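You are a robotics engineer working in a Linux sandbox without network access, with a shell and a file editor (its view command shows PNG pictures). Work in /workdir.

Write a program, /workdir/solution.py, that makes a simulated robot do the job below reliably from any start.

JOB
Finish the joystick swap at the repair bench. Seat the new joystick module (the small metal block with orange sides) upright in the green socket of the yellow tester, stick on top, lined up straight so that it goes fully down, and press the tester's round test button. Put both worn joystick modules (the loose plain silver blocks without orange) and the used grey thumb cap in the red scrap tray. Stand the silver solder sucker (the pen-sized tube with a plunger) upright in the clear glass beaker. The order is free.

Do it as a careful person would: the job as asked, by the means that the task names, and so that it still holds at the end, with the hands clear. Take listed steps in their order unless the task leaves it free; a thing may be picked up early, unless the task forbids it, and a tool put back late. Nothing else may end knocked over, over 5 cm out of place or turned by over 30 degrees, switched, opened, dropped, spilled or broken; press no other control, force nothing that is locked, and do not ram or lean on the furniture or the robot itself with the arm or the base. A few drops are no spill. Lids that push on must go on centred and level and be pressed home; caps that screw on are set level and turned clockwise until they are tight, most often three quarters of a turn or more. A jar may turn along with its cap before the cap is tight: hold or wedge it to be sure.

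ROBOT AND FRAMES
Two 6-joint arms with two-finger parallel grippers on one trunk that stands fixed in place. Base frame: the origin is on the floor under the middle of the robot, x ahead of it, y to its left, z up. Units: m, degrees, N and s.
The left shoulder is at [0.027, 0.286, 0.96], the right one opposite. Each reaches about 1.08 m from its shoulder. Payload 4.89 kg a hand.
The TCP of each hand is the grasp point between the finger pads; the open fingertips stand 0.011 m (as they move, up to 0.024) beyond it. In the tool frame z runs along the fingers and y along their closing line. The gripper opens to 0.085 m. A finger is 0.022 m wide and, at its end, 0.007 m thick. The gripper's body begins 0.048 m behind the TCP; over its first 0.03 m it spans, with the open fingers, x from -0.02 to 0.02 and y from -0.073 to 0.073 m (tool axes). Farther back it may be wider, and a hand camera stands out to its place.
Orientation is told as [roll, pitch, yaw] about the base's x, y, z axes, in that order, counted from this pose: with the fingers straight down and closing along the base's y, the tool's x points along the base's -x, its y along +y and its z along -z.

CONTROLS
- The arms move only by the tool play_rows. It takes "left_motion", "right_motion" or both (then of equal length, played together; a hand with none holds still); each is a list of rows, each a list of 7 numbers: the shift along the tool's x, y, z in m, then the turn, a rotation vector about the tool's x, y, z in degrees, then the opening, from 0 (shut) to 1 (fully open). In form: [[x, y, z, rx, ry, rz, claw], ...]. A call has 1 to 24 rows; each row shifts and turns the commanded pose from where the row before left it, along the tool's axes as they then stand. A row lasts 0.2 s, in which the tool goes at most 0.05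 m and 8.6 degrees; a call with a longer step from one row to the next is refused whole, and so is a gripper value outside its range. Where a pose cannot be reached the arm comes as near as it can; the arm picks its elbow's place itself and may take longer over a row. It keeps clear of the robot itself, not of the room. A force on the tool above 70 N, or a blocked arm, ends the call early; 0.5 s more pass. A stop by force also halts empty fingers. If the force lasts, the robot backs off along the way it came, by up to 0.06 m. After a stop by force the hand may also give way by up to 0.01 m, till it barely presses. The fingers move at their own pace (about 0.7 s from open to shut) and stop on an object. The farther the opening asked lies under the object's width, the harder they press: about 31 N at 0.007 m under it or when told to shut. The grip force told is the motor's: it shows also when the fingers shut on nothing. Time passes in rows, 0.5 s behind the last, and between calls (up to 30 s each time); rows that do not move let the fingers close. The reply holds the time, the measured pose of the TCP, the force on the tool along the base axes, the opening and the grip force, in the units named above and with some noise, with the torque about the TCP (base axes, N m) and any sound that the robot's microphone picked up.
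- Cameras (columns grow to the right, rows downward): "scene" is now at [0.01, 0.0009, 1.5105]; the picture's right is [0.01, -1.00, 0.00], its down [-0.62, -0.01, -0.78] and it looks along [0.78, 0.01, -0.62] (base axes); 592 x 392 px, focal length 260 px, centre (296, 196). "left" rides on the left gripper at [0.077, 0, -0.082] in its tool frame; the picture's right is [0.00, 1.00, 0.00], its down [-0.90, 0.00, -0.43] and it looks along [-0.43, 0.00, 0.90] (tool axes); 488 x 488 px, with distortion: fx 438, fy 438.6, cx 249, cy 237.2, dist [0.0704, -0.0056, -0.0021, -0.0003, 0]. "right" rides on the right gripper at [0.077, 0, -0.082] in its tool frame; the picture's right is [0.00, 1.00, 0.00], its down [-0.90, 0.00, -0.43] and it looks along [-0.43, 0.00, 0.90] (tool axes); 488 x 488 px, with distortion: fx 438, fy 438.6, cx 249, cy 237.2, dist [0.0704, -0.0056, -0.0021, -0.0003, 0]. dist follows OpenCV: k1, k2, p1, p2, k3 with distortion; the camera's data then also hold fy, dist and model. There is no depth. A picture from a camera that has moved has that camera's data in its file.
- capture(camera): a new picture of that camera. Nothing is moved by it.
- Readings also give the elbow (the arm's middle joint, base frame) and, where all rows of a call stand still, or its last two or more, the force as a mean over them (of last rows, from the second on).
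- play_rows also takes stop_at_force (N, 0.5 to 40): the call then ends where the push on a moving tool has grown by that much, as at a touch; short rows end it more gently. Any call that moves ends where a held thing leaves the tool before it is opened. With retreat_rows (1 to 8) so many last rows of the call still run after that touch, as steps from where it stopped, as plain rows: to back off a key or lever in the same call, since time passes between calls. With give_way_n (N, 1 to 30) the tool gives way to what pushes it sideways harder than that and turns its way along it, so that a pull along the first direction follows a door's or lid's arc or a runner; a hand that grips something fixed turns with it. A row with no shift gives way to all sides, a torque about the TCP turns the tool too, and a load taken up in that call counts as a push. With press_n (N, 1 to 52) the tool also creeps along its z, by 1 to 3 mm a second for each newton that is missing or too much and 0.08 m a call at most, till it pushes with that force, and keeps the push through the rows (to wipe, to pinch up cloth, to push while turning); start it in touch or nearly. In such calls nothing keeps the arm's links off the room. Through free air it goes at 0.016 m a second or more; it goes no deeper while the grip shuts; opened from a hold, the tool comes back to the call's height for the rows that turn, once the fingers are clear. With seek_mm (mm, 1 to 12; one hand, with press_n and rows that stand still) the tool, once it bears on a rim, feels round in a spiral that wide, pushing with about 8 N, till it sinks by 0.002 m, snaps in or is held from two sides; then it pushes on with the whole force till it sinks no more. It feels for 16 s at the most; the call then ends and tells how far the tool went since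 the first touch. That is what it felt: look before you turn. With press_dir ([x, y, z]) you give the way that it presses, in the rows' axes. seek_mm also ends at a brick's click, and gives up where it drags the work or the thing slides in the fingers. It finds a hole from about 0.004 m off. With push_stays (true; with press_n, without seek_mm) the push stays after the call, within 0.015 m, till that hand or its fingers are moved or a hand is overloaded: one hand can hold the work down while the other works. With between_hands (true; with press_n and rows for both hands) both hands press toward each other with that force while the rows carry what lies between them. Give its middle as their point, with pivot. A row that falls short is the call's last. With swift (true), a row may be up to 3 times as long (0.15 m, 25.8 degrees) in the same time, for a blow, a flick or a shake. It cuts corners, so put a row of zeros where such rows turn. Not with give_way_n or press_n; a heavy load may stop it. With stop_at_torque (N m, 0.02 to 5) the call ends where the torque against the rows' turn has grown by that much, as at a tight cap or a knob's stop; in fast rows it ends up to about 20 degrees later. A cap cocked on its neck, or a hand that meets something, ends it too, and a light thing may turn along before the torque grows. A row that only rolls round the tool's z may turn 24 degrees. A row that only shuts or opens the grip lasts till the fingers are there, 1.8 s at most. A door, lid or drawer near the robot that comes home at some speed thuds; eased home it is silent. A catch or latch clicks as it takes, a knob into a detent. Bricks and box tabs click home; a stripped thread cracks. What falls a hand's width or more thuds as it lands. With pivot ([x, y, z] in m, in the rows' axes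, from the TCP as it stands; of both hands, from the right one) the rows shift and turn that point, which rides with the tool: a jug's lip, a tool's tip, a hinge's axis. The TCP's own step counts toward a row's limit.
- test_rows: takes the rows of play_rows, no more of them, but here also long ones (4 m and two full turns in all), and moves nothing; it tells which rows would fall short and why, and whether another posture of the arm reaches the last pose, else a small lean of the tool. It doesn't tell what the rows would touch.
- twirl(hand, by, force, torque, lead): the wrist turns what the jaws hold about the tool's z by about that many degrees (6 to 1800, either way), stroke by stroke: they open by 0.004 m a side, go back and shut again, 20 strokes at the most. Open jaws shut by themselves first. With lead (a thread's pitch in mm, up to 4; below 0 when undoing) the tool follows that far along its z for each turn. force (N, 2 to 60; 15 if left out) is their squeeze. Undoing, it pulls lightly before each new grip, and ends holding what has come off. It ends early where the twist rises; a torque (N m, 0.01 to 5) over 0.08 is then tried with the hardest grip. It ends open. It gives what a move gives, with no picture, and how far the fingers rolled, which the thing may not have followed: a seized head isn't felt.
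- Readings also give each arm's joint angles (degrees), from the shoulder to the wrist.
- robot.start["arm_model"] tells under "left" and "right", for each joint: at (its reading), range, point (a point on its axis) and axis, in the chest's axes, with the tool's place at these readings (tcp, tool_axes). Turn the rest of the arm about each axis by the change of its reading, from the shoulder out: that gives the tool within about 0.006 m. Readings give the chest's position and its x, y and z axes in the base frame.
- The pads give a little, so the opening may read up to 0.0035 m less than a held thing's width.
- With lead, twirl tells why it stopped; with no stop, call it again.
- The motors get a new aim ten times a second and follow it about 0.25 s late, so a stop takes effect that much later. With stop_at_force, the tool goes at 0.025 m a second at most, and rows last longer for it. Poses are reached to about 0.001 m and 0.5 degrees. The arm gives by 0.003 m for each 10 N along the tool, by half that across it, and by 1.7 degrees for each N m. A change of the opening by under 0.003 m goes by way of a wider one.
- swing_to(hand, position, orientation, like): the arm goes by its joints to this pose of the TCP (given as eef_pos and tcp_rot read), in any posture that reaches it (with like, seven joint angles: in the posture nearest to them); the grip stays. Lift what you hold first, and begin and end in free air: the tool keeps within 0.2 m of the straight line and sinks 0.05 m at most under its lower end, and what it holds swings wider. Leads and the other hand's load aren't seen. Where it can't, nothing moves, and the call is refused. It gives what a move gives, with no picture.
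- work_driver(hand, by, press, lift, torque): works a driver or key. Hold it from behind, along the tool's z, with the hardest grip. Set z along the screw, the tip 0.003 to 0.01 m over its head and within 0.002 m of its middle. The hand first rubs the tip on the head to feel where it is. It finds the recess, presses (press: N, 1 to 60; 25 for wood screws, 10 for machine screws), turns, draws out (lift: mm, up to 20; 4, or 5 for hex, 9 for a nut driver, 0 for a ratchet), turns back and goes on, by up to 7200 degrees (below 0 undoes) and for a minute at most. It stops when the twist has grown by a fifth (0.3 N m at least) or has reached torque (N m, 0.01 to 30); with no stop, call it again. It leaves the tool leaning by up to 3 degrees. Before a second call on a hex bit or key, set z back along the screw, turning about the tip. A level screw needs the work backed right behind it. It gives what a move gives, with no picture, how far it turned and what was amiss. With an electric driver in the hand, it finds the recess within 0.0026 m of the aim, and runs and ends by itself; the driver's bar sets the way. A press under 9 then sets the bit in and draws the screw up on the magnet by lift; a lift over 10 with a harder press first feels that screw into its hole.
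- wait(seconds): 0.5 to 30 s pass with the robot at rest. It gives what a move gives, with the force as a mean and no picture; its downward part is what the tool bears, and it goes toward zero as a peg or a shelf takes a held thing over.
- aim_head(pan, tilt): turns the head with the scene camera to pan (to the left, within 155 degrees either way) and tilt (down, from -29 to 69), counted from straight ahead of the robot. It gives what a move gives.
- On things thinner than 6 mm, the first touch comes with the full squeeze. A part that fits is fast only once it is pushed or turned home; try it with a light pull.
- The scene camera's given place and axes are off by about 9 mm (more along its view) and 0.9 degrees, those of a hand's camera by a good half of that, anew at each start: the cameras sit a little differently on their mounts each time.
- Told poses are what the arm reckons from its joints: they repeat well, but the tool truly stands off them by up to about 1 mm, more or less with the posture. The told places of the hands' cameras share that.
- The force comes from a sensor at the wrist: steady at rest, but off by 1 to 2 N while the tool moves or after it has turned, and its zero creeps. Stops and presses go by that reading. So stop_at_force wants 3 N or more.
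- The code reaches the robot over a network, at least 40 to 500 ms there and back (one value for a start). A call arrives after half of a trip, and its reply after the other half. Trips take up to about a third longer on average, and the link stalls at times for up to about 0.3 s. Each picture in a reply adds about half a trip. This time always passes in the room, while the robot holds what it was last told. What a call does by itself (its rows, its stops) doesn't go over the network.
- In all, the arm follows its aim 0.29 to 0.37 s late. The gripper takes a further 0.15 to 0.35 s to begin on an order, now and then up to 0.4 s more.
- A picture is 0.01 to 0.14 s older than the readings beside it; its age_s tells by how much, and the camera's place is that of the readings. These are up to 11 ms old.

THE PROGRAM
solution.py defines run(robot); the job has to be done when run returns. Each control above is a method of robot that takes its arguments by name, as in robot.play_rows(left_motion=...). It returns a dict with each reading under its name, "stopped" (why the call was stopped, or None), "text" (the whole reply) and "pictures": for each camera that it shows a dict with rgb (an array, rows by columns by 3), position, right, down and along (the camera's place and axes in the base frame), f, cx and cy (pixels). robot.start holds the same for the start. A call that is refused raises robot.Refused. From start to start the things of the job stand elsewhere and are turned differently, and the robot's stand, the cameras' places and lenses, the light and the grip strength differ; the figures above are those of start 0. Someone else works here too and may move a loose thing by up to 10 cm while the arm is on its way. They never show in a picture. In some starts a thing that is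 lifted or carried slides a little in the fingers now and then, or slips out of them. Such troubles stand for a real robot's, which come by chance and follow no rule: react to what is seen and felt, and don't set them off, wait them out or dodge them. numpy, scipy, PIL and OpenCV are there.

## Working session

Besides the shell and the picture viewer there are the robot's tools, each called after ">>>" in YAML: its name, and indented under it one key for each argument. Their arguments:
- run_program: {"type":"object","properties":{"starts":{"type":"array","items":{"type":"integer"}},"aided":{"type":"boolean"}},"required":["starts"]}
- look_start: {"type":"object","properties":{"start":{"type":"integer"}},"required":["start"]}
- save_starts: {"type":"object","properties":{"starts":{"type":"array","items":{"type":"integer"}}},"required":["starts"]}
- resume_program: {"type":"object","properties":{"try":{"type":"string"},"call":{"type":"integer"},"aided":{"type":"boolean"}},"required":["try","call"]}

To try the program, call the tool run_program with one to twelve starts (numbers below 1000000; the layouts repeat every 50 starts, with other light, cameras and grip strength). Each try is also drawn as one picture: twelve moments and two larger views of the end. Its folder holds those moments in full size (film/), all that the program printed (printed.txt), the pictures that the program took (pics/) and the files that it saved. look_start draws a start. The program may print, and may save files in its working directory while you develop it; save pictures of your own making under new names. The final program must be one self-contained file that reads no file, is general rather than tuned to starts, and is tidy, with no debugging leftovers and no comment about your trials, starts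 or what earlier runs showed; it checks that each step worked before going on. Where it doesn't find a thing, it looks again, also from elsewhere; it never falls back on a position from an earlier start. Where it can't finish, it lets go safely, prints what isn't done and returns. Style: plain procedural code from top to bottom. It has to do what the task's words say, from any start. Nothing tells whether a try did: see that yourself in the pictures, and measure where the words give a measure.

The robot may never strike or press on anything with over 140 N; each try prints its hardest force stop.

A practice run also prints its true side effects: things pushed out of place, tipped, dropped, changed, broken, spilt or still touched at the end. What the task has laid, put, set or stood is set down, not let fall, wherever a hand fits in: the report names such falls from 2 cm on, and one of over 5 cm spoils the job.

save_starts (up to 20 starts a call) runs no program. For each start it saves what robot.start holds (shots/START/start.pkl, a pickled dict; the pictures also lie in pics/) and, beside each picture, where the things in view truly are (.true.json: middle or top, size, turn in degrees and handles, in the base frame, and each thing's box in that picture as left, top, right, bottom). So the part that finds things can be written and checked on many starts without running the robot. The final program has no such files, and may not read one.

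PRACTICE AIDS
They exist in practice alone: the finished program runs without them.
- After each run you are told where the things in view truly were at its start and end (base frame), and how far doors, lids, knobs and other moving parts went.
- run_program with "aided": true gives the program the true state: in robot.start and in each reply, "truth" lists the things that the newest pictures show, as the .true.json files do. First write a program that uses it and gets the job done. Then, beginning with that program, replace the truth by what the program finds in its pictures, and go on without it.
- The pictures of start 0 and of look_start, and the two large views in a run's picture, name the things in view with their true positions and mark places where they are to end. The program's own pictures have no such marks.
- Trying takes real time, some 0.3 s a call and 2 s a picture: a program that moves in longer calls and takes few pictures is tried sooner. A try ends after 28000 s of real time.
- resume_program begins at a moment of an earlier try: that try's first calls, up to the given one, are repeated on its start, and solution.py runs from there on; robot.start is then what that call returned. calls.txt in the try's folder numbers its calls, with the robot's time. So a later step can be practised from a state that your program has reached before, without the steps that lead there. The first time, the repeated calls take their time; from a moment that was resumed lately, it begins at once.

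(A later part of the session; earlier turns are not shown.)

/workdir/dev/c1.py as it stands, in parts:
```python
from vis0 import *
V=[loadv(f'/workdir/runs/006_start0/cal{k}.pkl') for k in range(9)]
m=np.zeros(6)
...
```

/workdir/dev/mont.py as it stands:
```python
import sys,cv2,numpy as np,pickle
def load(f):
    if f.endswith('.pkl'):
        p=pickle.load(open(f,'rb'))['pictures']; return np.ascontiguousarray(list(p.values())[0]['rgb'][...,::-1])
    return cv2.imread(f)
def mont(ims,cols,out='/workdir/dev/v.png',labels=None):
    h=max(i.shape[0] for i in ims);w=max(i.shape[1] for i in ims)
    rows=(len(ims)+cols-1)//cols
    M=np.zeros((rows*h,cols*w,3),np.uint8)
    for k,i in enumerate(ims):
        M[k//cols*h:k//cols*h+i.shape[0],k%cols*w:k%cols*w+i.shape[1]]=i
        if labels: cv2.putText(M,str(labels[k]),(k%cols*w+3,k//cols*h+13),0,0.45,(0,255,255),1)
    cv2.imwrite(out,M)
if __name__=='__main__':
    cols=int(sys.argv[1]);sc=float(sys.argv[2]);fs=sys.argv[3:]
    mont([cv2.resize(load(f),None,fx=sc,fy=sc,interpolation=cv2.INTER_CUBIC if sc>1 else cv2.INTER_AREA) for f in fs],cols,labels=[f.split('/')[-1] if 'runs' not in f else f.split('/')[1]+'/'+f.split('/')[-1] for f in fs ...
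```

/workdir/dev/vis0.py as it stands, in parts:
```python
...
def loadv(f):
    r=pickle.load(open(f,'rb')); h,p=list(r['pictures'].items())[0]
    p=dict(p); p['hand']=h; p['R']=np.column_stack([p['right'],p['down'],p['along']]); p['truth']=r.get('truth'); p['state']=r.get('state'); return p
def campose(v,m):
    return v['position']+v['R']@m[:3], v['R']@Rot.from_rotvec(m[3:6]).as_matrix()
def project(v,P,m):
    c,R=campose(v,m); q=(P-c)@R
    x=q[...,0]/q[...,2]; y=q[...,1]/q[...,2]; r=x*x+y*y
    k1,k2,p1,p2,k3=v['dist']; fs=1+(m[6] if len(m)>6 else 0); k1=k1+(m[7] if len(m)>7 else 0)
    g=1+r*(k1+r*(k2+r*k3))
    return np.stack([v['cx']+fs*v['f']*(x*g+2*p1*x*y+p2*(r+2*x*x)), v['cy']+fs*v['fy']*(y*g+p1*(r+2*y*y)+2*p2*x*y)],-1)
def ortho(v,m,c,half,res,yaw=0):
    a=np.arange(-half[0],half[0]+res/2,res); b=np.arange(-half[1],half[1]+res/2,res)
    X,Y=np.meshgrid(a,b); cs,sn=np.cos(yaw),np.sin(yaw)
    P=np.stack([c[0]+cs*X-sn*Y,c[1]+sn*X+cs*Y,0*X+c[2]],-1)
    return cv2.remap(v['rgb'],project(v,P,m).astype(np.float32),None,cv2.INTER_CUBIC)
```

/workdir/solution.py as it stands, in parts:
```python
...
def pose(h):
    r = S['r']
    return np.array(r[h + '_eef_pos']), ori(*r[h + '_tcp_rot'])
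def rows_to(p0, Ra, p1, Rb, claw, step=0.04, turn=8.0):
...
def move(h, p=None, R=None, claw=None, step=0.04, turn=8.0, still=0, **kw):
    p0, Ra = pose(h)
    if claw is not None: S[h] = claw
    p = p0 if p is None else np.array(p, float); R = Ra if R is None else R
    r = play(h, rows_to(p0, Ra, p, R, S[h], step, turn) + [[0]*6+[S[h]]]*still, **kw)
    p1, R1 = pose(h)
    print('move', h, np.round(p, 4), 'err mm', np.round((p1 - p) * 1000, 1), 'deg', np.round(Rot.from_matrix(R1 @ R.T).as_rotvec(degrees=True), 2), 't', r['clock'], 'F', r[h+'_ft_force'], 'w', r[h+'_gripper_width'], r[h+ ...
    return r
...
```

View /workdir/dev/v.png

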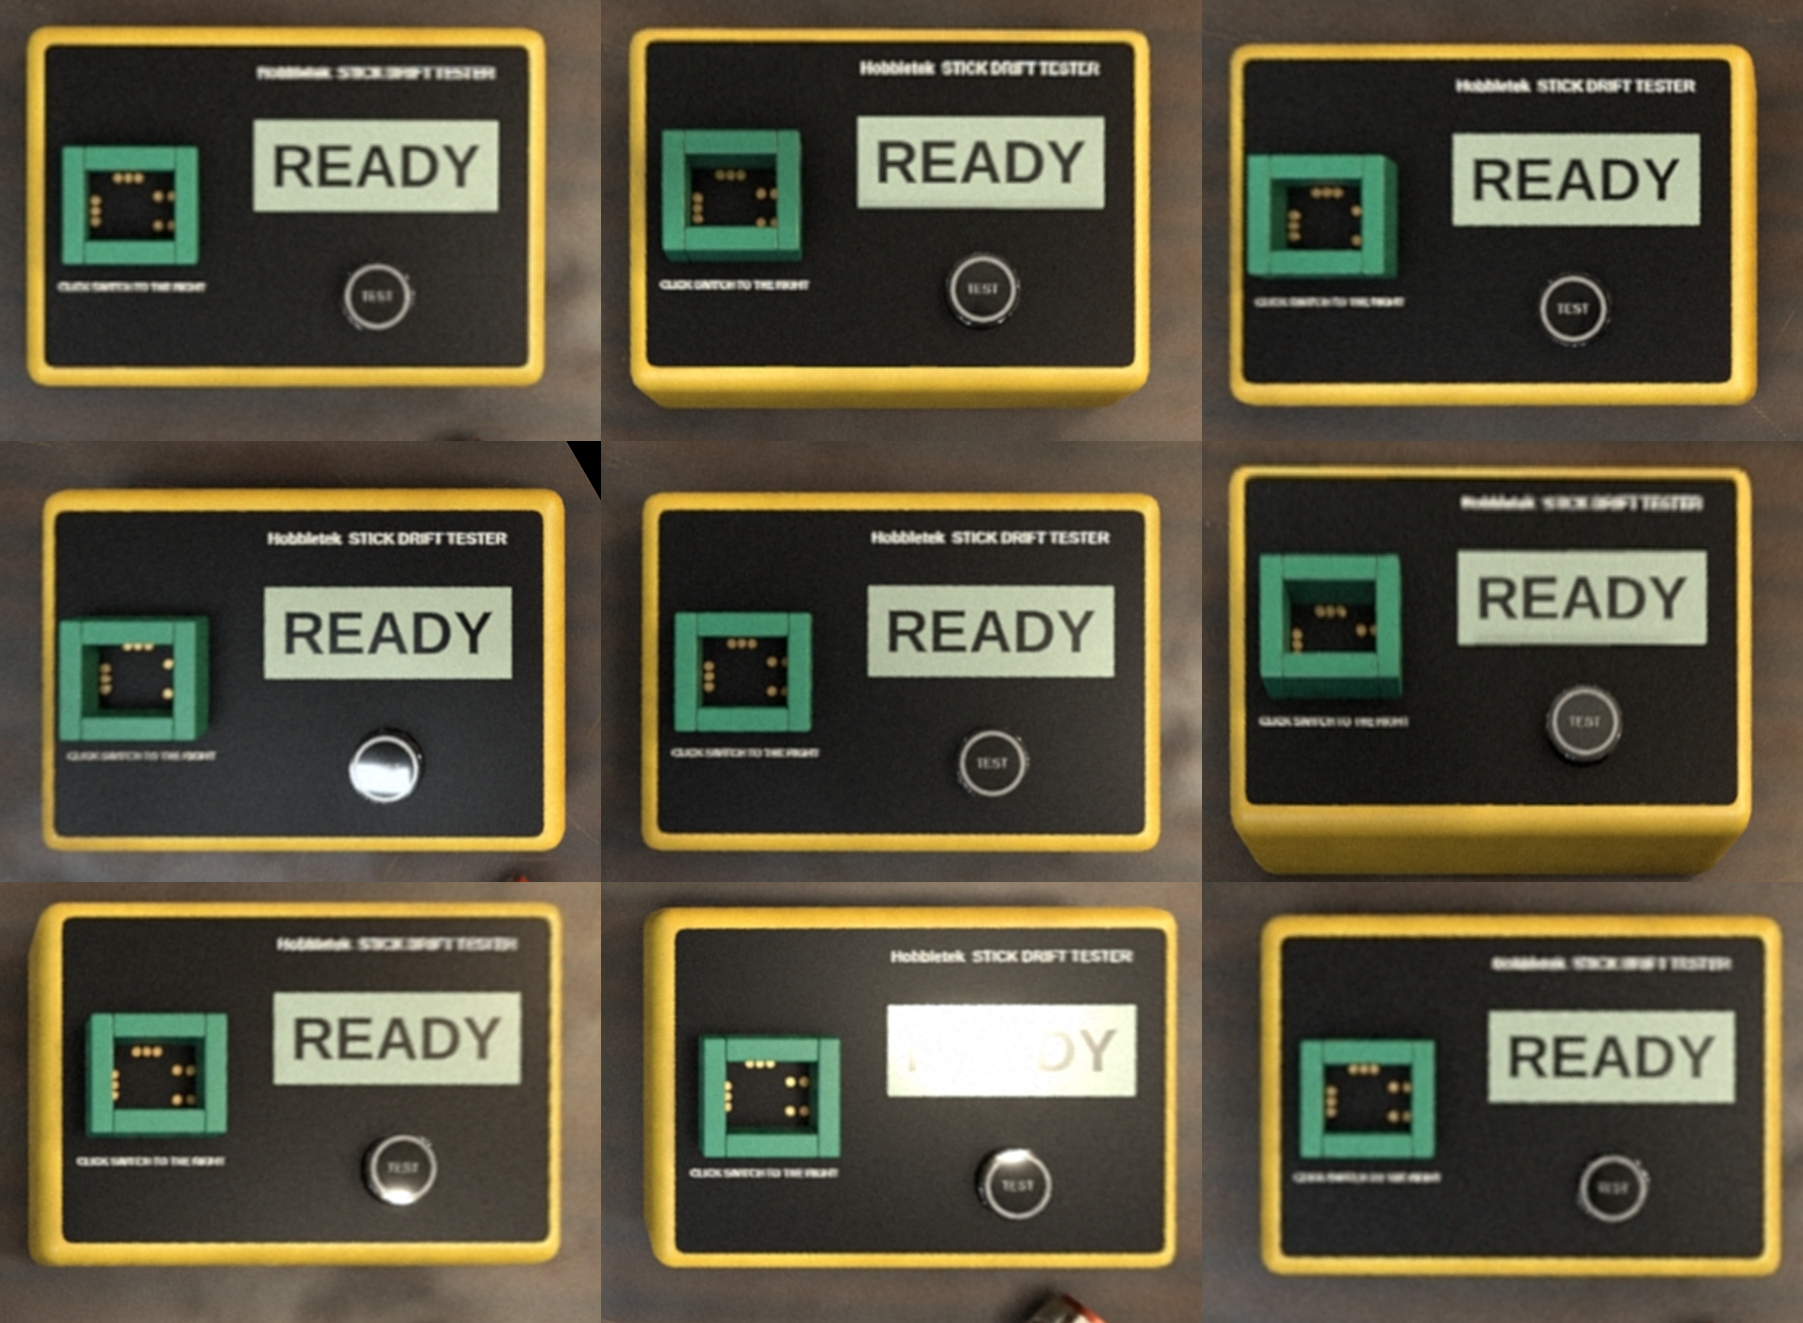

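```bash
cd /workdir/dev; cat > c2.py <<'E'
from vis0 import *
np.set_printoptions(precision=2,suppress=True,linewidth=200)
V=[loadv(f'/workdir/runs/006_start0/cal{k}.pkl') for k in range(9)]
def rect(cx,cy,w,h,z,n=10,f=0.85):
    t=np.linspace(-f,f,n); P=[];N=[]
    for s in (1,-1):
        P+= [[cx+s*w/2,cy+a*h/2,z] for a in t]; N+=[[s,0,0]]*n
        P+= [[cx+a*w/2,cy+s*h/2,z] for a in t]; N+=[[0,s,0]]*n
    return np.array(P),np.array(N,float)
def model(d,camlocal):
    a=rect(0,0,d[0],d[1],0); b=rect(d[2],d[3],d[4],d[5],d[6])
    o=rect(d[7],d[8],d[9],d[10],d[13]); i=rect(d[7],d[8],d[11],d[12],d[13],f=0.3)
    P=np.vstack([a[0],b[0],o[0],i[0]]); N=np.vstack([-a[1],b[1],o[1],-i[1]])
    face=((camlocal-P)*N).sum(1)>0; face[:80]=False
    P[face,2]=0
    return P,N
d0=np.array([.122,.082,.0225,.01,.061,.023,0,-.038,0,.034,.0294,.022,.0174,.007])
def world(P,N,t):
    R=Rot.from_rotvec([0,0,t[3]]).as_matrix(); return P@R.T+t[:3],N@R.T
def edges(v,m,P,N,w):
    u=project(v,P,m); T=np.cross(N,[0,0,1]); t=project(v,P+1e-4*T,m)-u; n=np.stack([t[:,1],-t[:,0]],1); n/=np.linalg.norm(n,axis=1)[:,None]
    n*=np.sign(((project(v,P+1e-4*N,m)-u)*n).sum(1))[:,None]
    s=np.arange(-w,w+.01,.1); q=u[:,None]+s[None,:,None]*n[:,None]
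    g=(v['rgb'][...,1]/255.)**GAM
    pr=ndimage.map_coordinates(g,[q[...,1],q[...,0]],order=1); dd=-ndimage.gaussian_filter1d(pr,8,order=1,mode='nearest')
    k=dd.argmax(1); return u+s[k,None]*n,n,dd.max(1)
t0=np.array([.57,.12,.878,-np.pi/2])
for GAM in (1,2.2):
  # per-view start
  obs=[]
  for v in V:
    m=np.zeros(6); o=ortho(v,m,[.57,.12,.878],(.075,.055),.00025,-np.pi/2)
    k=(o.min(2)>130).astype(np.uint8); k=cv2.morphologyEx(k,cv2.MORPH_CLOSE,np.ones((15,15))); n,l,st,c=cv2.connectedComponentsWithStats(k); j=1+st[1:,4].argmax()
    off=c[j]*.00025-[.075,.055]-d0[2:4]; t=t0+[off[1],-off[0],0,0]
    cl=Rot.from_rotvec([0,0,t[3]]).as_matrix().T@(v['position']-t[:3])
    for w in (8,4,3):
        P,N=model(d0,cl); e,n,s=edges(v,m,*world(P,N,t),w)
        t=least_squares(lambda t:((project(v,world(P,N,t)[0],m)-e)*n).sum(1),t,loss='cauchy',x_scale=.001).x
    obs.append((cl,e,n))
  for nm,fitd in ((6,1),(8,1)):
    def res(x):
        m=x[:nm];t=x[nm:nm+4];d=x[nm+4:]
        return np.concatenate([((project(v,world(*model(d,cl),t)[0],m)-e)*n).sum(1) for v,(cl,e,n) in zip(V,obs)])
    r=least_squares(res,np.r_[np.zeros(nm),t0,d0],loss='cauchy',f_scale=.3,x_scale=.001); x=r.x
    print(GAM,'mount',x[:3]*1000,np.degrees(x[3:6]),x[6:nm]*100,'t',x[nm:nm+3]*1000,np.degrees(x[nm+3]),'\n  d',x[nm+4:]*1000)
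    print('  med res',np.median(np.abs(r.fun.reshape(9,-1)),1))
    if nm==6 and GAM==1: np.save('m0left.npy',x[:6])
E
python3 c2.py
```

```text
1 mount [-1.56 -2.34  2.85] [-0.03 -0.45  0.19] [] t [571.21 119.81 878.99] -90.29751471911047 
  d [119.49  79.53  21.95  10.01  60.24  22.34   0.46 -37.84   0.06  32.21  27.86  21.96  17.63   6.78]
  med res [0.27 0.3  0.13 0.17 0.16 0.17 0.32 0.58 0.14]
1 mount [-1.55 -2.34  3.02] [-0.02 -0.46  0.19] [-0.31 -0.68] t [571.21 119.78 879.01] -90.29594683484008 
  d [119.82  79.74  22.    10.04  60.4   22.39   0.46 -37.95   0.06  32.3   27.94  22.02  17.67   6.76]
  med res [0.26 0.3  0.13 0.18 0.14 0.16 0.32 0.59 0.15]
2.2 mount [-1.49 -2.49  2.81] [-0.06 -0.47  0.16] [] t [571.23 119.8  878.97] -90.25763186184516 
  d [119.89  79.93  21.98   9.99  59.9   21.95   0.42 -37.75  -0.03  31.91  27.44  22.18  18.02   6.85]
  med res [0.24 0.28 0.11 0.18 0.13 0.17 0.25 0.52 0.11]
2.2 mount [-1.48 -2.48  3.  ] [-0.06 -0.47  0.15] [-0.42 -0.78] t [571.23 119.76 879.  ] -90.24812266557011 
  d [120.33  80.21  22.05  10.02  60.12  22.03   0.41 -37.89  -0.03  32.03  27.54  22.24  18.08   6.82]
  med res [0.23 0.27 0.12 0.17 0.13 0.17 0.25 0.54 0.11]
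```

```bash
cd /workdir/dev; cat > c3.py <<'E'
exec(open('c2.py').read().split('t0=np')[0])
GAM=2.2
V=[loadv(f'/workdir/runs/006_start0/mod{k}.pkl') for k in range(7)]
m=np.load('m0left.npy')
def model(d):
    a=rect(0,0,d[0],d[1],0,f=0.8); an=np.linspace(0,2*np.pi,24,endpoint=False); c=np.stack([np.cos(an),np.sin(an),0*an],1)
    return np.vstack([a[0],c*d[2]]),np.vstack([a[1],-c])
x=np.array([.497,.068,.8635,np.radians(137),.013,.013,.0045])
for w in (6,4,3,2,2):
    obs=[edges(v,m,*world(*model(x[4:]),x[:4]),w) for v in V]
    r=least_squares(lambda x:np.concatenate([((project(v,world(*model(x[4:]),x[:4])[0],m)-e)*n).sum(1) for v,(e,n,s) in zip(V,obs)]),x,loss='cauchy',f_scale=.4,x_scale=.001);x=r.x
    print(x[:3]*1000,np.degrees(x[3]),x[4:]*1000,np.median(np.abs(r.fun.reshape(7,-1)),1))
ims=[]
for v in V:
    o=ortho(v,m,x[:3],(.02,.02),.0001,x[3])[::-1,:,::-1].copy()
    for k in range(0,401,50):
        o[k,::4]=(0,255,0);o[::4,k]=(0,255,0)
    ims.append(o)
# side plane views
for v,(org,ax) in zip([V[4],V[6],V[3]],[([0,.009,0],[-1,0,0]),([-.009,0,0],[0,-1,0]),([.0115,0,0],[0,1,0])]):
    a=np.arange(-.02,.02001,.0001);A,B=np.meshgrid(a,-a)
    P=np.array(org)+A[...,None]*np.array(ax)+B[...,None]*np.array([0,0,1.])
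    o=cv2.remap(v['rgb'],project(v,world(P,P,x[:4])[0],m).astype(np.float32),None,cv2.INTER_CUBIC)[...,::-1].copy()
    for k in range(0,401,50):
        o[k,::4]=(0,255,0);o[::4,k]=(0,255,0)
    ims.append(o)
mont(ims,4)
E
python3 c3.py
```

```text
[498.15  68.73 864.58] 137.79155315173986 [13.05 14.92  3.7 ] [0.94 1.12 1.76 0.86 0.59 1.63 0.59]
[498.36  68.97 864.66] 137.3470731576454 [13.09 15.49  3.95] [0.31 0.77 1.01 0.66 0.47 0.48 1.22]
[498.38  68.98 864.62] 137.34787797602087 [13.07 15.51  4.02] [0.3  0.8  1.04 0.73 0.57 0.47 1.25]
[498.36  68.96 864.58] 137.38300951548152 [13.05 15.55  3.99] [0.34 0.81 0.86 0.71 0.46 0.51 0.99]
[498.37  68.98 864.58] 137.33613982098998 [13.05 15.54  4.05] [0.34 0.81 0.95 0.69 0.5  0.59 1.06]
```

View /workdir/dev/v.png

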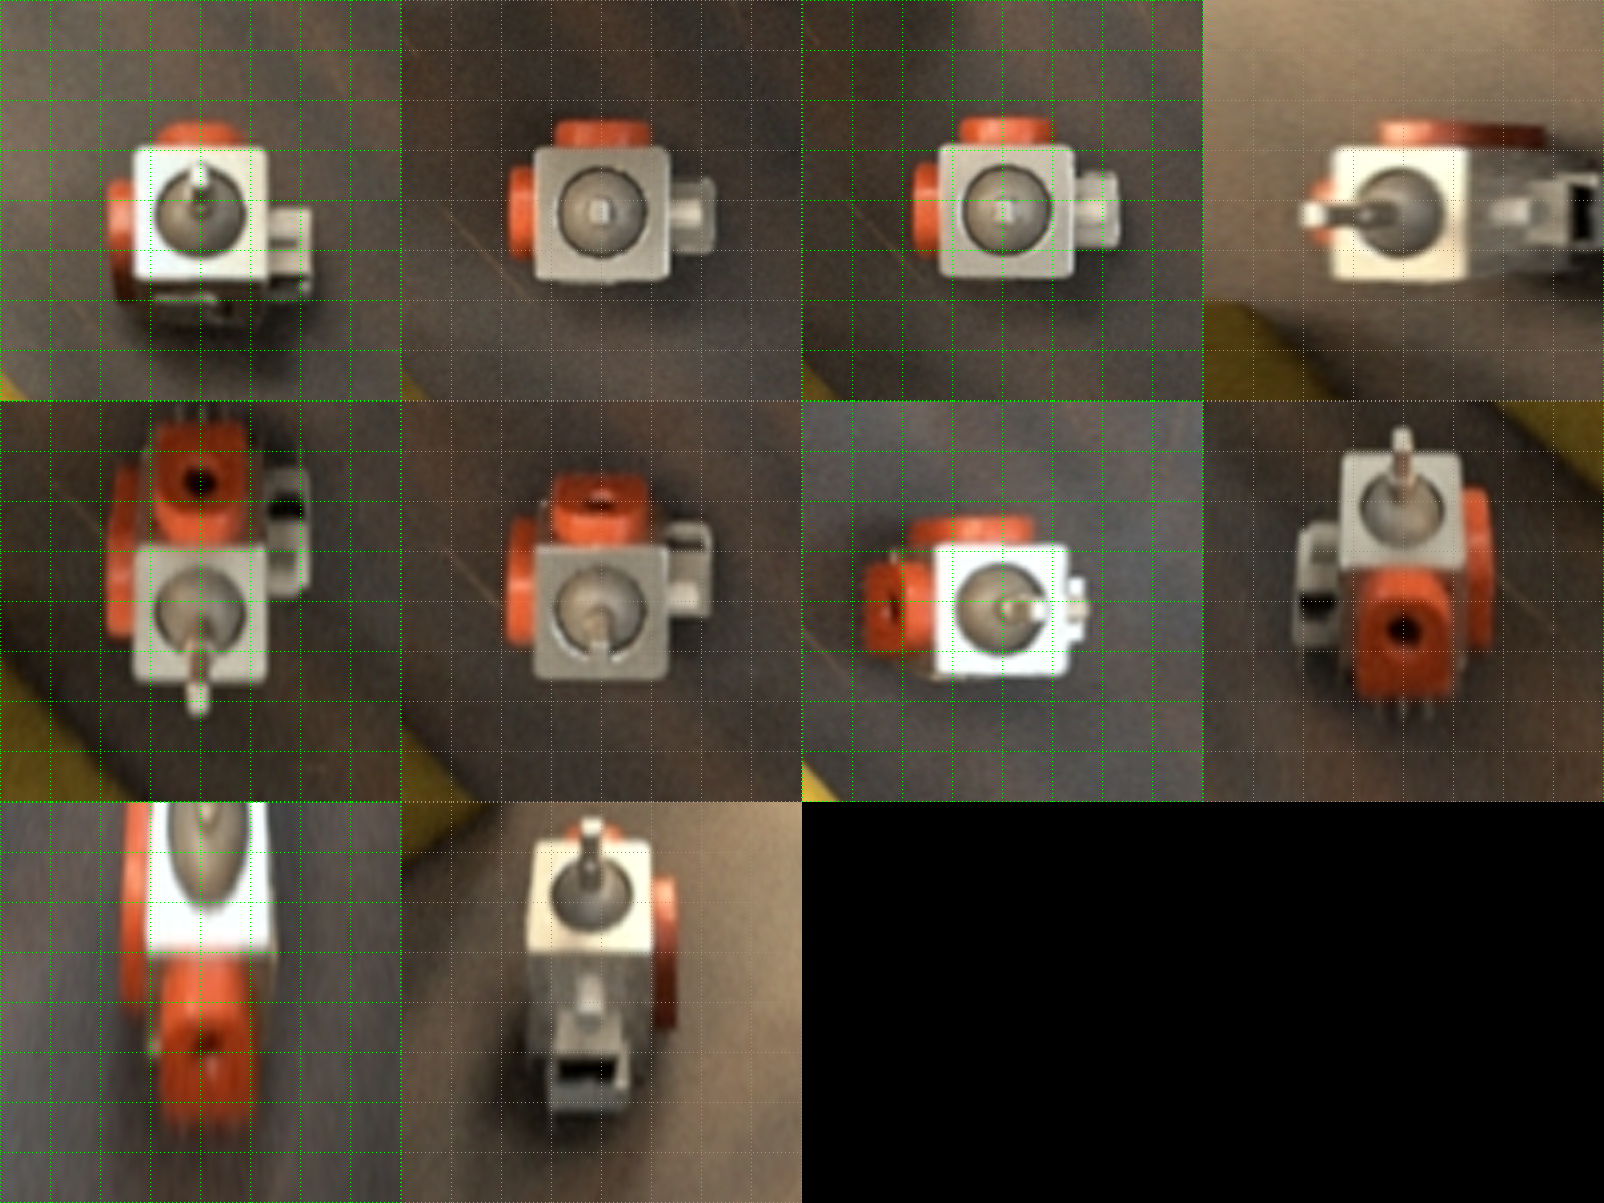

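```bash
cd /workdir/dev; python3 - <<'E'
from mont import *
ims=[];L=[]
for s in range(1,49,2):
    d=pickle.load(open(f'/workdir/shots/{s}/start.pkl','rb'))
    ims.append(cv2.resize(d['pictures']['right' if s%4==1 else 'left']['rgb'][...,::-1],(320,320),interpolation=cv2.INTER_AREA));L.append(s)
mont(ims,6,labels=L)
for s in range(0,50,7):
    d=pickle.load(open(f'/workdir/shots/{s}/start.pkl','rb'))
    print(d['left_tcp_rot'],d['right_tcp_rot'],d['left_joint angles'],d['right_joint angles'])
E
```

```text
[-0.1, 0.0, 0.0] [0.0, 0.0, -0.1] [13.8, -7.4, 0.0, 79.6, 72.2, 89.9, 13.8] [10.9, -10.9, 0.0, 84.6, 73.7, 90.0, 11.0]
[0.0, 0.0, 0.0] [0.0, -0.1, 0.0] [8.2, -1.5, 0.0, 87.7, 86.2, 90.0, 8.2] [17.4, -5.4, 0.0, 85.9, 80.7, 90.0, 17.3]
[0.0, 0.0, 0.0] [0.0, 0.0, 0.0] [9.1, -0.4, 0.0, 84.1, 83.7, 90.0, 9.1] [-0.8, -7.9, 0.0, 80.9, 73.0, 90.0, -0.8]
[-0.1, 0.0, -0.1] [0.0, 0.0, -0.1] [-1.6, -10.6, 0.0, 92.8, 82.3, 89.9, -1.7] [22.6, 0.5, 0.0, 80.7, 81.2, 90.0, 22.6]
[-0.1, 0.0, -0.1] [0.0, 0.0, 0.0] [29.9, -4.8, 0.0, 81.5, 76.6, 89.9, 29.9] [8.0, -1.5, 0.0, 85.3, 83.8, 90.0, 8.0]
[0.0, 0.0, 0.0] [0.0, 0.0, 0.0] [11.2, 2.0, 0.0, 79.2, 81.2, 90.0, 11.2] [4.5, -3.8, 0.0, 80.9, 77.0, 90.0, 4.6]
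[-0.1, -0.1, 0.3] [0.0, 0.0, 0.0] [29.1, -6.1, 0.0, 83.3, 77.3, 89.9, 29.4] [3.5, -6.1, 0.0, 93.4, 87.3, 90.0, 3.5]
[0.0, 0.0, 0.0] [0.0, 0.0, 0.0] [7.6, -1.7, 0.0, 83.5, 81.8, 90.0, 7.5] [15.8, -5.5, 0.0, 78.9, 73.3, 90.0, 15.8]
```

View /workdir/dev/v.png

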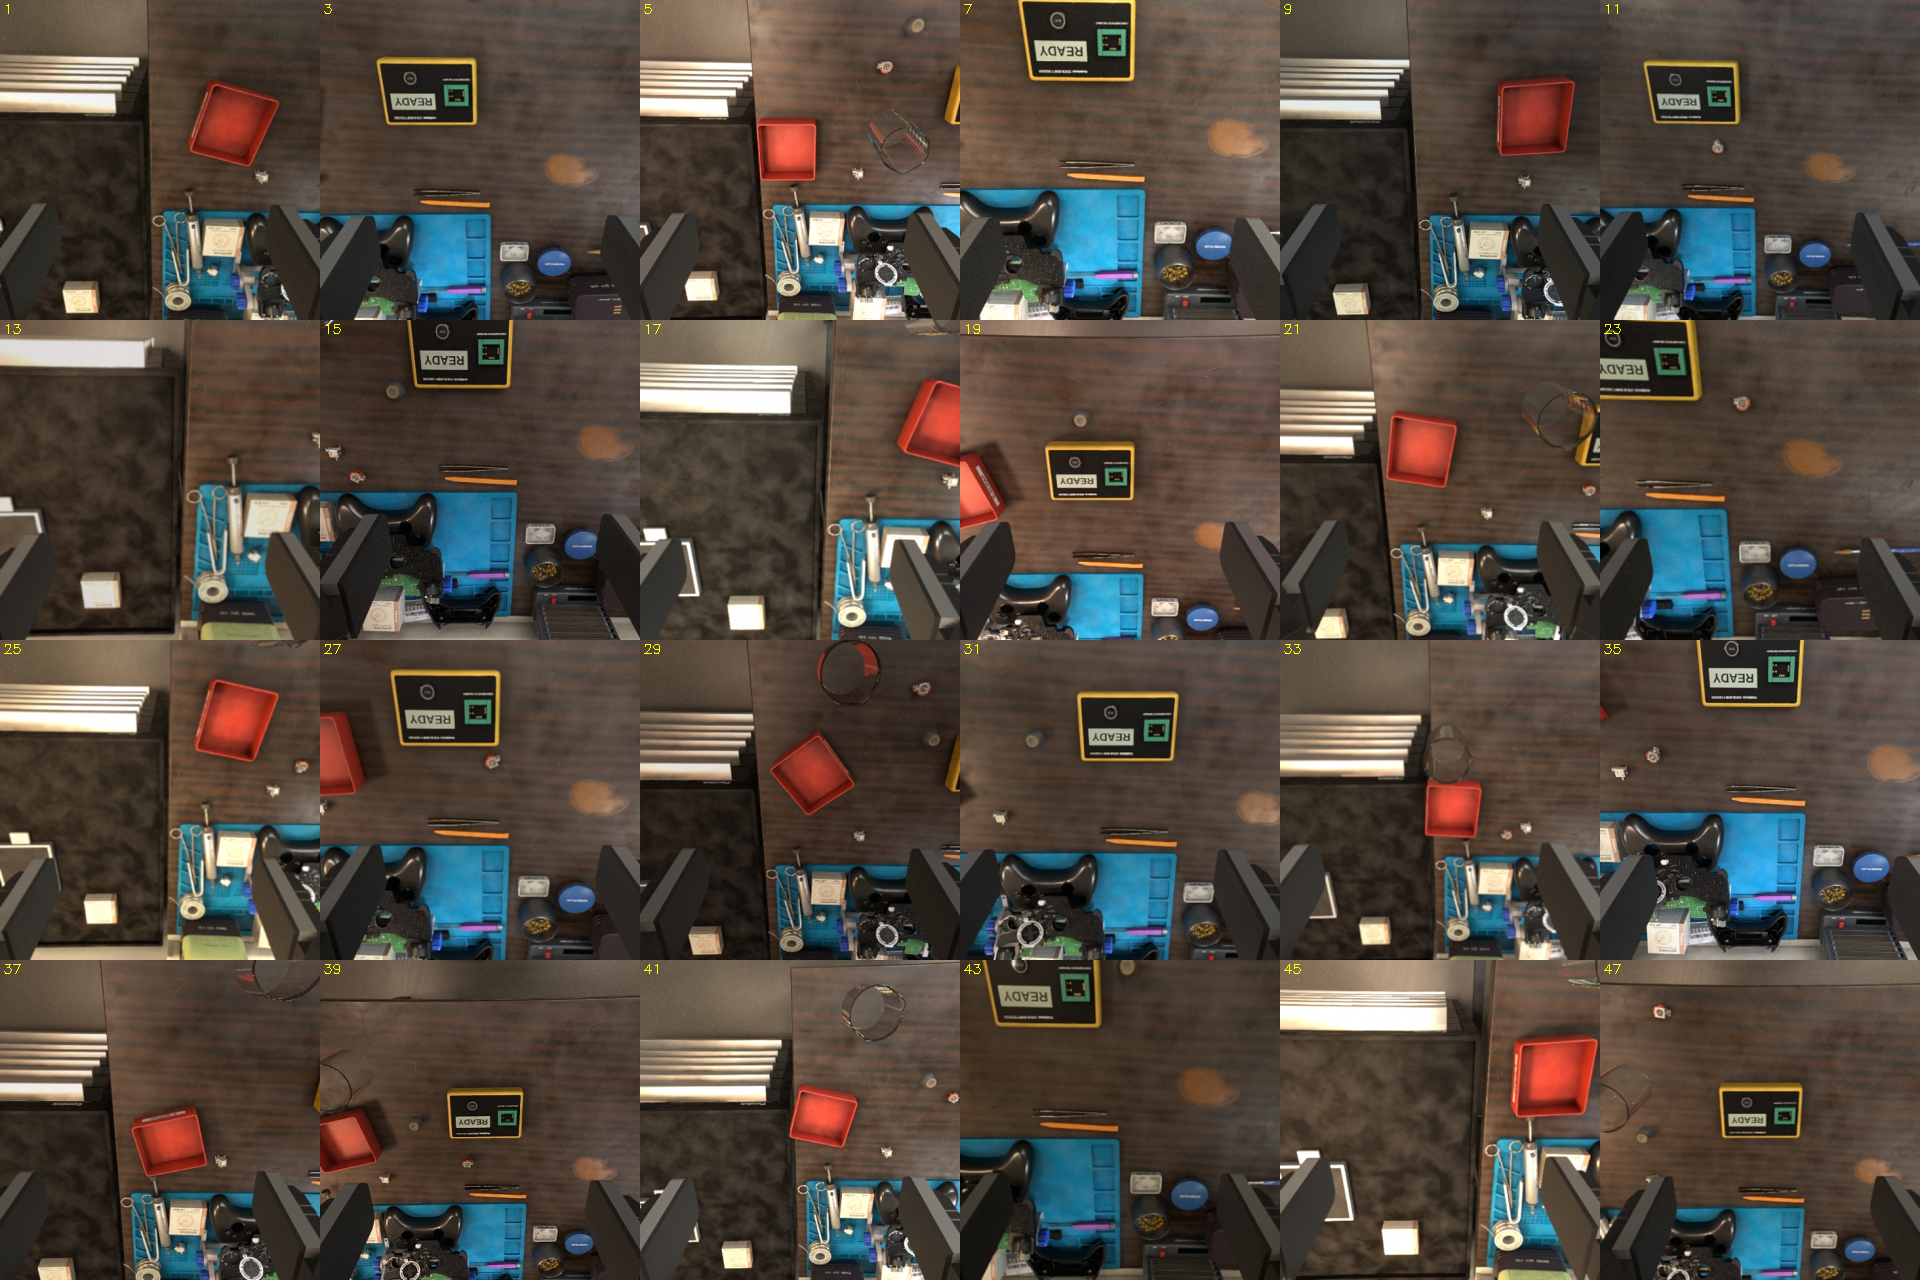

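```bash
cd /workdir/dev; cat > p1.py <<'E'
from types import SimpleNamespace

import cv2
import numpy as np
from scipy import ndimage
from scipy.optimize import least_squares
from scipy.spatial.transform import Rotation

FULL_OPENING = 0.085
CAMERA_PLACE = np.array([0.077, 0.0, -0.082])
CAMERA_TILT = 25.6
PANEL_HEIGHT = 0.0283
SOCKET = np.array([-0.038, 0.0, 0.0])
SOCKET_DEPTH = 0.0068
BUTTON = np.array([0.022, -0.022, 0.003])
PLATE_HEIGHT = 0.014
MODULE_FOOT = np.array([0.0012, 0.0012, -PLATE_HEIGHT])


class Trouble(Exception):
    """A step did not go as planned."""


# ---------------------------------------------------------------- geometry
# A pose is [x, y, z, roll, pitch, yaw] in the base frame, in m and degrees.

def pose_at(place, yaw=0.0, pitch=0.0):
    return np.array([*place[:3], 0.0, pitch, yaw])


def raised(pose, by):
    return pose + np.eye(len(pose))[2] * by


def at_height(pose, z):
    return raised(pose, z - pose[2])


def wrap(angle, period=360.0):
    return (angle + period / 2) % period - period / 2


def bearing(vector):
    return np.degrees(np.arctan2(vector[1], vector[0]))


def apart(a, b):
    return np.hypot(a[0] - b[0], a[1] - b[1])


def axes(pose):
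    return Rotation.from_euler("xyz", pose[3:], degrees=True).as_matrix()


def tool_axes(pose):
    return axes(pose) * [-1.0, 1.0, -1.0]


def placed(pose, points):
    return pose[:3] + np.asarray(points) @ axes(pose).T


# ---------------------------------------------------------------- motion

def make_arm(robot, side):
    start = robot.start
    aim = np.array(start[side + "_eef_pos"] + start[side + "_tcp_rot"], float)
    base = np.add(start["chest position"], start["arm_model"][side]["point"][0])
    arm = SimpleNamespace(robot=robot, side=side, base=base, aim=aim, opening=FULL_OPENING,
                          mount=np.zeros(6))
    take_readings(arm, start)
    return arm


def take_readings(arm, reply):
    """Note the readings, and keep the reckoned aim within the arm's accuracy of them."""
    arm.pose = np.array(reply[arm.side + "_eef_pos"] + reply[arm.side + "_tcp_rot"], float)
    arm.pose[5] = arm.aim[5] + wrap(arm.pose[5] - arm.aim[5])
    slack = np.array([0.0008] * 3 + [0.5, 0.5, 0.5])
    slack[[3, 5]] /= np.cos(np.radians(arm.pose[4]))
    arm.aim = arm.pose + np.clip(arm.aim - arm.pose, -slack, slack)
    arm.width = reply[arm.side + "_gripper_width"]
    arm.force = np.array(reply[arm.side + "_ft_force"])
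    arm.torque = np.array(reply[arm.side + "_ft_torque"])


def rows_through(arm, poses, step, turn=8.0):
    rows, last = [], arm.aim
    for goal in poses:
        change = goal - last
        count = max(1, np.linalg.norm(change[:3]) / step, np.linalg.norm(change[3:]) / turn)
        for pose in np.linspace(last, goal, int(np.ceil(count)) + 1)[1:]:
            to_tool = tool_axes(last).T
            twist = Rotation.from_matrix(to_tool @ tool_axes(pose)).as_rotvec(degrees=True)
            rows.append([*(to_tool @ (pose - last)[:3]).tolist(), *twist.tolist(),
                         float(arm.opening / FULL_OPENING)])
            last = pose
    return rows


def play(arm, poses, step, **options):
    """Go through the poses in straight lines; returns why the arm stopped early, or None."""
    rows = rows_through(arm, poses, step)
    first = arm.aim
    for done in range(0, len(rows), 24):
        reply = arm.robot.play_rows(**{arm.side + "_motion": rows[done:done + 24]}, **options)
        if reply["stopped"]:
            break
    arm.aim = poses[-1].copy()
    take_readings(arm, reply)
    return reply["stopped"]


def move(arm, *poses, step=0.04):
    stopped = play(arm, poses, step)
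    if stopped:
        raise Trouble(stopped)


def feel(arm, pose, force=4.0, step=0.002):
    """Go slowly toward the pose; tells whether something was touched on the way."""
    return play(arm, [pose], step, stop_at_force=force) is not None


def set_grip(arm, opening):
    arm.opening = opening
    play(arm, [arm.aim] * 2, 1.0)


def finger_reach(opening):
    """How far the fingertips stand beyond the TCP."""
    return np.interp(opening, [0.0, 0.015, 0.025, 0.038, 0.051, 0.085],
                     [0.0237, 0.024, 0.0237, 0.0225, 0.0207, 0.0107])


def arm_heading(arm, place):
    """The tool's yaw at which the last joint is in the middle of its range."""
    offset = np.degrees(np.arcsin(0.134 / max(apart(place, arm.base), 0.2)))
    return bearing(place[:2] - arm.base[:2]) + np.sign(arm.base[1]) * offset


def wrist_yaw(arm, place, yaw):
    heading = arm_heading(arm, place)
    return heading + wrap(yaw - heading)


# ---------------------------------------------------------------- cameras

def capture(arm):
    picture = arm.robot.capture(camera=arm.side)["pictures"][arm.side]
    return make_view(arm, picture)


def make_view(arm, picture):
    return SimpleNamespace(
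        arm=arm, rgb=np.asarray(picture["rgb"], np.float32) / 255,
        place=np.array(picture["position"]),
        axes=np.column_stack([picture["right"], picture["down"], picture["along"]]),
        focal=np.array([picture["f"], picture.get("fy", picture["f"])]),
        centre=np.array([picture["cx"], picture["cy"]]),
        dist=picture.get("dist", np.zeros(5)), width=arm.width, tool=arm.pose)


def camera_pose(view):
    """The camera's place and axes, corrected for how it sits on its mount."""
    mount = view.arm.mount
    return view.place + view.axes @ mount[:3], view.axes @ Rotation.from_rotvec(mount[3:]).as_matrix()


def project(view, points):
    place, frame = camera_pose(view)
    local = (points - place) @ frame
    depth = np.maximum(local[..., 2], 0.01)
    x, y = np.clip(local[..., 0] / depth, -1, 1), np.clip(local[..., 1] / depth, -1, 1)
    k1, k2, p1, p2, k3 = view.dist
    r2 = x * x + y * y
    radial = 1 + r2 * (k1 + r2 * (k2 + r2 * k3))
    bent = np.stack([x * radial + 2 * p1 * x * y + p2 * (r2 + 2 * x * x),
                     y * radial + 2 * p2 * x * y + p1 * (r2 + 2 * y * y)], axis=-1)
    return view.centre + view.focal * bent


def viewpoint(target, distance, yaw, pitch):
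    """The tool pose from which the hand camera looks straight at the target."""
    pose = pose_at(target, yaw, pitch)
    sight = np.array([-np.sin(np.radians(CAMERA_TILT)), 0.0, np.cos(np.radians(CAMERA_TILT))])
    pose[:3] -= tool_axes(pose) @ (CAMERA_PLACE + distance * sight)
    return pose


def sample(image, pixels):
    return cv2.remap(image, pixels.astype(np.float32), None, cv2.INTER_LINEAR,
                     borderMode=cv2.BORDER_REPLICATE)


def rectangle(centre, length, width, count=10, span=0.8):
    """Short counter-clockwise strokes, as pairs of points, along a level rectangle."""
    corners = np.add(centre, np.array([[1, -1, 0], [1, 1, 0], [-1, 1, 0], [-1, -1, 0]]) * [length, width, 0] / 2)
    shares = np.linspace(0.5 - span / 2, 0.5 + span / 2, count)[:, None, None] + [[0.0], [0.01]]
    return np.concatenate([a + shares * (b - a) for a, b in zip(corners, np.roll(corners, -1, axis=0))])


def circle(centre, radius, count=24):
    angles = np.linspace(0, 2 * np.pi, count, endpoint=False)[:, None] + [0.0, 0.01]
    return np.add(centre, radius * np.stack([np.cos(angles), np.sin(angles), 0 * angles], axis=-1))


def find_edges(view, image, strokes, reach):
    """Where the image falls most steeply from the left to the right of each stroke."""
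    pixels = project(view, strokes)
    along = pixels[:, 1] - pixels[:, 0]
    normals = along[:, ::-1] * [-1, 1] / (np.linalg.norm(along, axis=1, keepdims=True) + 1e-12)
    steps = np.arange(-reach - 2, reach + 2.01, 0.1)
    profiles = sample(image, pixels[:, :1] + steps[:, None] * normals[:, None])
    fall = -ndimage.gaussian_filter1d(profiles, 8, order=1, mode="nearest")[:, 20:-20]
    best = fall.argmax(axis=1)
    edges = pixels[:, 0] + steps[20 + best, None] * normals
    inside = np.all((edges > 2) & (edges < np.array(image.shape[::-1]) - 3), axis=1)
    valid = inside & (best > 0) & (best < fall.shape[1] - 1) & (fall.max(axis=1) > 0.0005)
    return edges, normals, valid


def edge_misses(view, strokes, found):
    edges, normals, valid = found
    return np.where(valid, np.sum((project(view, strokes[:, 0]) - edges) * normals, axis=1), 9.0)


def fit_outline(view, image, outline, pose, reaches, free=(0, 1, 5)):
    """Refine a pose until the outline lies on the image's edges.

    Returns the pose, the share of the outline that fits, and the edges."""
    units = np.diag([0.001, 0.001, 0.001, 1.0, 1.0, 1.0])[list(free)]
    for reach in reaches:
        found = find_edges(view, image, placed(pose, outline), reach)
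        fit = least_squares(lambda change: edge_misses(view, placed(pose + change @ units, outline), found),
                            np.zeros(len(free)), loss="cauchy", f_scale=reach / 6)
        pose = pose + fit.x @ units
    return pose, np.mean(np.abs(fit.fun) < 1.0), found


def light(view, channel):
    """One colour channel as linear light, in which blurred edges keep their place."""
    return view.rgb[..., channel] ** 2.2


TESTER_OUTLINE = np.concatenate([rectangle([0, 0, 0], 0.12, 0.08)[:, ::-1],
                                 rectangle([0.022, 0.01, 0.0004], 0.06, 0.022)])
PLATE_OUTLINE = np.concatenate([rectangle([0, 0, 0], 0.013, 0.013, span=0.75),
                                circle([0, 0, 0], 0.0046)[:, ::-1]])


def calibrate(arm, tester):
    """Work out how the hand camera sits on its mount from views of the tester."""
    heading = arm_heading(arm, tester)
    seen = []
    for turn, pitch, distance in [(0, 20, 0.27), (-75, -5, 0.22), (0, -15, 0.23), (75, -5, 0.22), (140, 15, 0.22)]:
        move(arm, viewpoint(tester, distance, heading + turn, pitch))
        view = capture(arm)
        pose, share, found = fit_outline(view, light(view, 1), TESTER_OUTLINE, tester, (18, 12, 6, 3), (0, 1, 2, 5))
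        print('cal', share, pose.round(4))
        if share > 0.6:
            seen.append((view, found))
    units = np.diag([0.001, 0.001, 0.001, 1.0, 1.0, 1.0])[[0, 1, 2, 5]]

    def misses(guess):
        arm.mount = guess[:6] / 1000
        strokes = placed(tester + guess[6:] @ units, TESTER_OUTLINE)
        return np.concatenate([edge_misses(view, strokes, found) for view, found in seen])

    fit = least_squares(misses, np.zeros(10), loss="soft_l1", f_scale=0.5)
    share = np.mean(np.abs(misses(fit.x)) < 1.0)
    print('mount', fit.x.round(2), share, np.median(np.abs(fit.fun)))
    return tester + fit.x[6:] @ units
E
cat > dbg.py <<'E'

import pickle as _pk
class Spy:
    def __init__(s, robot):
        s._r = robot; s.start = robot.start; s.Refused = robot.Refused; s.n = 0; s.last = robot.start; s.truth = robot.start.get('truth'); s.log = open('log.txt', 'w')
    def __getattr__(s, name):
        def call(**kw):
            r = getattr(s._r, name)(**kw); s.n += 1
            s.truth = r.get('truth')
            if 'clock' in r:
                s.last = r
                h = 'left' if 'left_motion' in kw else 'right'
                extra = [l for l in r['text'].split('\n') if not l.startswith(('left', 'right', 'chest', 'head', 'clock'))]
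                print(s.n, name, r['clock'], h, len(kw.get(h + '_motion', [])), {k: v for k, v in kw.items() if 'motion' not in k}, r[h + '_eef_pos'], r[h + '_tcp_rot'], 'F', r[h + '_ft_force'], r[h + '_ft_torque'], 'w', r[h + '_gripper_width'], r[h + '_grip_force'], 'q', r[h + '_joint angles'], r['stopped'], extra, file=s.log, flush=True)
            elif name == 'test_rows':
                print(s.n, name, r['text'], file=s.log, flush=True)
            return r
        return call
_capture = capture
def capture(arm):
    import sys
    v = _capture(arm); s = arm.robot
    d = dict(vars(v)); d['rgb'] = (v.rgb * 255).round().astype(np.uint8); d['arm'] = dict(side=arm.side, mount=arm.mount.copy()); d['truth'] = s.truth
    f = sys._getframe(1); st = []
    while f and f.f_code.co_name != 'run': st.append(f.f_code.co_name); f = f.f_back
    d['stack'] = st
    _pk.dump(d, open('v%03d.pkl' % s.n, 'wb')); print(s.n, 'capture', arm.side, st, file=s.log, flush=True)
    return v
_run = run
def run(robot):
    np.set_printoptions(precision=4, suppress=True, linewidth=200)
    import sys
    spy = Spy(robot); out = sys.stdout
    class Tee:
        def write(s, t): spy.log.write(t); (out.write(t) if VERBOSE else None)
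        def flush(s): spy.log.flush()
    sys.stdout = Tee()
    try: _run(spy)
    finally: sys.stdout = out; spy.log.flush()
VERBOSE = False
E
cat > e1.py <<'E'

def tr(robot, name):
    return [t for t in robot.truth if t['name'] == name and 'centre' in t]

def run(robot):
    L, R = make_arm(robot, 'left'), make_arm(robot, 'right')
    t = tr(robot, 'stick drift tester')[0]; m = tr(robot, 'new joystick module')[0]
    move(R, pose_at([0.35, -0.5, 1.2]))
    tester = calibrate(L, pose_at([*t['centre'][:2], 0.8783], t['yaw']))
    bench = tester[2] - PANEL_HEIGHT
    mod = pose_at([*m['centre'][:2], bench + PLATE_HEIGHT], m['yaw']); mod[:2] = placed(mod, -MODULE_FOOT)[:2]
    g = pose_at(placed(mod, [0, 0.0012, 0]), wrist_yaw(L, mod, m['yaw']))
    g[2] = mod[2] - 0.0055 + finger_reach(0.016)
    L.opening = 0.026
    move(L, at_height(g, 0.98), raised(g, 0.025))
    v = capture(L); mod, sh, _ = fit_outline(v, light(v, 2), PLATE_OUTLINE, mod, (8, 5, 3)); print('mod', mod, sh)
    g = pose_at(placed(mod, [0, 0.0012, -0.0055 + finger_reach(0.016)]), wrist_yaw(L, mod, mod[5]))
    move(L, raised(g, 0.012)); print(feel(L, g)); set_grip(L, 0)
    v = capture(L); mod, sh, _ = fit_outline(v, light(v, 2), PLATE_OUTLINE, mod, (8, 5, 3)); print('mod gripped', mod, sh, L.pose)
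    print('6dof', fit_outline(v, light(v, 2), PLATE_OUTLINE, mod, (3, 2), range(6))[:2])
    hold = axes(L.pose).T @ (placed(mod, MODULE_FOOT) - L.pose[:3]); dyaw = L.pose[5] - mod[5]
    plate = axes(L.pose).T @ (mod[:3] - L.pose[:3])
    print('hold', hold, dyaw)
    move(L, raised(g, 0.06), step=0.02)
    def goal():
        p = pose_at(placed(tester, SOCKET), wrist_yaw(L, tester, tester[5] + dyaw)); p[:3] -= axes(p) @ hold; return p
    move(L, at_height(goal(), L.aim[2]), raised(goal(), 0.012))
    for off in [(0, 0), (1, 0), (-1, 0), (0, 1), (0, -1), (2, 0), (-2, 0), (0, 2), (0, -2), (0, 0)]:
        p = goal(); p[:2] += np.array(off) / 1000
        move(L, raised(p, 0.009))
        v = capture(L); tester, sh, _ = fit_outline(v, light(v, 1), TESTER_OUTLINE, tester, (6, 3))
        m2, sh2, _ = fit_outline(v, light(v, 2), PLATE_OUTLINE, pose_at(placed(L.pose, plate), L.pose[5] - dyaw), (5, 3))
        print('tester', tester, sh, 'plate', axes(L.pose).T @ (m2[:3] - L.pose[:3]), sh2)
        e = axes(tester).T @ (placed(m2, MODULE_FOOT) - placed(tester, SOCKET)) * 1000
        feel(L, raised(p, -0.003), force=5, step=0.001)
        print('OFF', off, 'seen', e.round(2), 'dyaw', round(wrap(m2[5] - tester[5]), 1), 'end', (axes(tester).T @ (placed(L.pose, hold) - placed(tester, SOCKET)) * 1000).round(2), L.force)
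        move(L, raised(p, 0.010), step=0.003)
    feel(L, raised(p, -0.003), force=5, step=0.001)
    set_grip(L, 0.026); move(L, raised(p, 0.04)); capture(L)
    set_grip(L, 0)
    b = pose_at(raised(placed(tester, BUTTON), finger_reach(0)), L.aim[5])
    move(L, at_height(b, L.aim[2]), raised(b, 0.006))
    feel(L, raised(b, -0.006), force=8, step=0.001); print('button', L.pose - b, L.force)
    L.opening = 0.085
    move(L, raised(b, 0.06), viewpoint(tester, 0.2, L.aim[5], 20)); capture(L)
E
cat p1.py e1.py dbg.py > ../solution.py
```

```text
(no output)
```

>>> run_program:
  starts: [0]
  aided: true

```text
start 0: the program ran to its end; ended at 98 s after 69 calls; force stops 0; side effects: none; picture: runs/008_start0/film.png
truly, at the start (base frame, m): new joystick module middle [0.496, 0.07, 0.861], turned 137.0 degrees; tester socket top [0.57, 0.158, 0.878], turned -90.0 degrees; drift tester test button middle [0.548, 0.098, 0.88], slid to -0.0 (shut 0.0, open 0.002); worn joystick module middle [0.912, -0.149, 0.866], turned -114.0 degrees; scrap tray top [0.5, -0.095, 0.852], turned 85.0 degrees; worn joystick module middle [0.718, -0.082, 0.857], turned -90.0 degrees; used thumb cap middle [0.64, -0.065, 0.859], turned 18.0 degrees; solder sucker middle [0.858, -0.183, 0.865], turned -82.0 degrees; water beaker middle [0.428, -0.209, 0.897], turned -10.0 degrees; scrap tray middle [0.5, -0.095, 0.867], turned 85.0 degrees; stick drift tester middle [0.57, 0.12, 0.867], turned -90.0 degrees
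truly, at the end (base frame, m): new joystick module middle [0.568, 0.158, 0.891], turned -90.0 degrees; tester socket top [0.57, 0.158, 0.878], turned -90.0 degrees; drift tester test button middle [0.548, 0.098, 0.88], slid to -0.0 (shut 0.0, open 0.002); scrap tray top [0.5, -0.095, 0.852], turned 85.0 degrees; used thumb cap middle [0.64, -0.065, 0.859], turned 18.0 degrees; solder sucker middle [0.858, -0.183, 0.865], turned -82.0 degrees; water beaker middle [0.428, -0.209, 0.897], turned -10.0 degrees; stick drift tester middle [0.57, 0.12, 0.867], turned -90.0 degrees; scrap tray middle [0.5, -0.095, 0.867], turned 85.0 degrees; pry tool middle [0.766, 0.145, 0.852], turned -94.0 degrees; controller front shell middle [0.839, -0.012, 0.871], turned -90.0 degrees; controller chassis middle [0.883, 0.0, 0.928], turned -90.0 degrees; screw tray middle [0.874, 0.252, 0.854], turned -90.0 degrees; joystick carton middle [0.836, -0.137, 0.866], turned -92.0 degrees; holder cradle middle [0.915, -0.021, 0.898], turned to -0.0 degrees (shut 0.0, open 40.0); circuit board holder middle [0.917, -0.036, 0.879], turned -90.0 degrees
truly, parts that move: drift tester test button slides from 0 (shut) to 2 (open) mm: -0 at the start, -0 to 1.4 on the way, -0 at the end; tweezers leg turns from 0 (shut) to 4 (open) degrees: -0 at the start, -0 to -0 on the way, -0 at the end; solder sucker plunger slides from 0 (shut) to 36 (open) mm: -0 at the start, -0 to -0 on the way, -0 at the end; holder cradle turns from 0 (shut) to 40 (open) degrees: -0 at the start, -0 to -0 on the way, -0 at the end
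```

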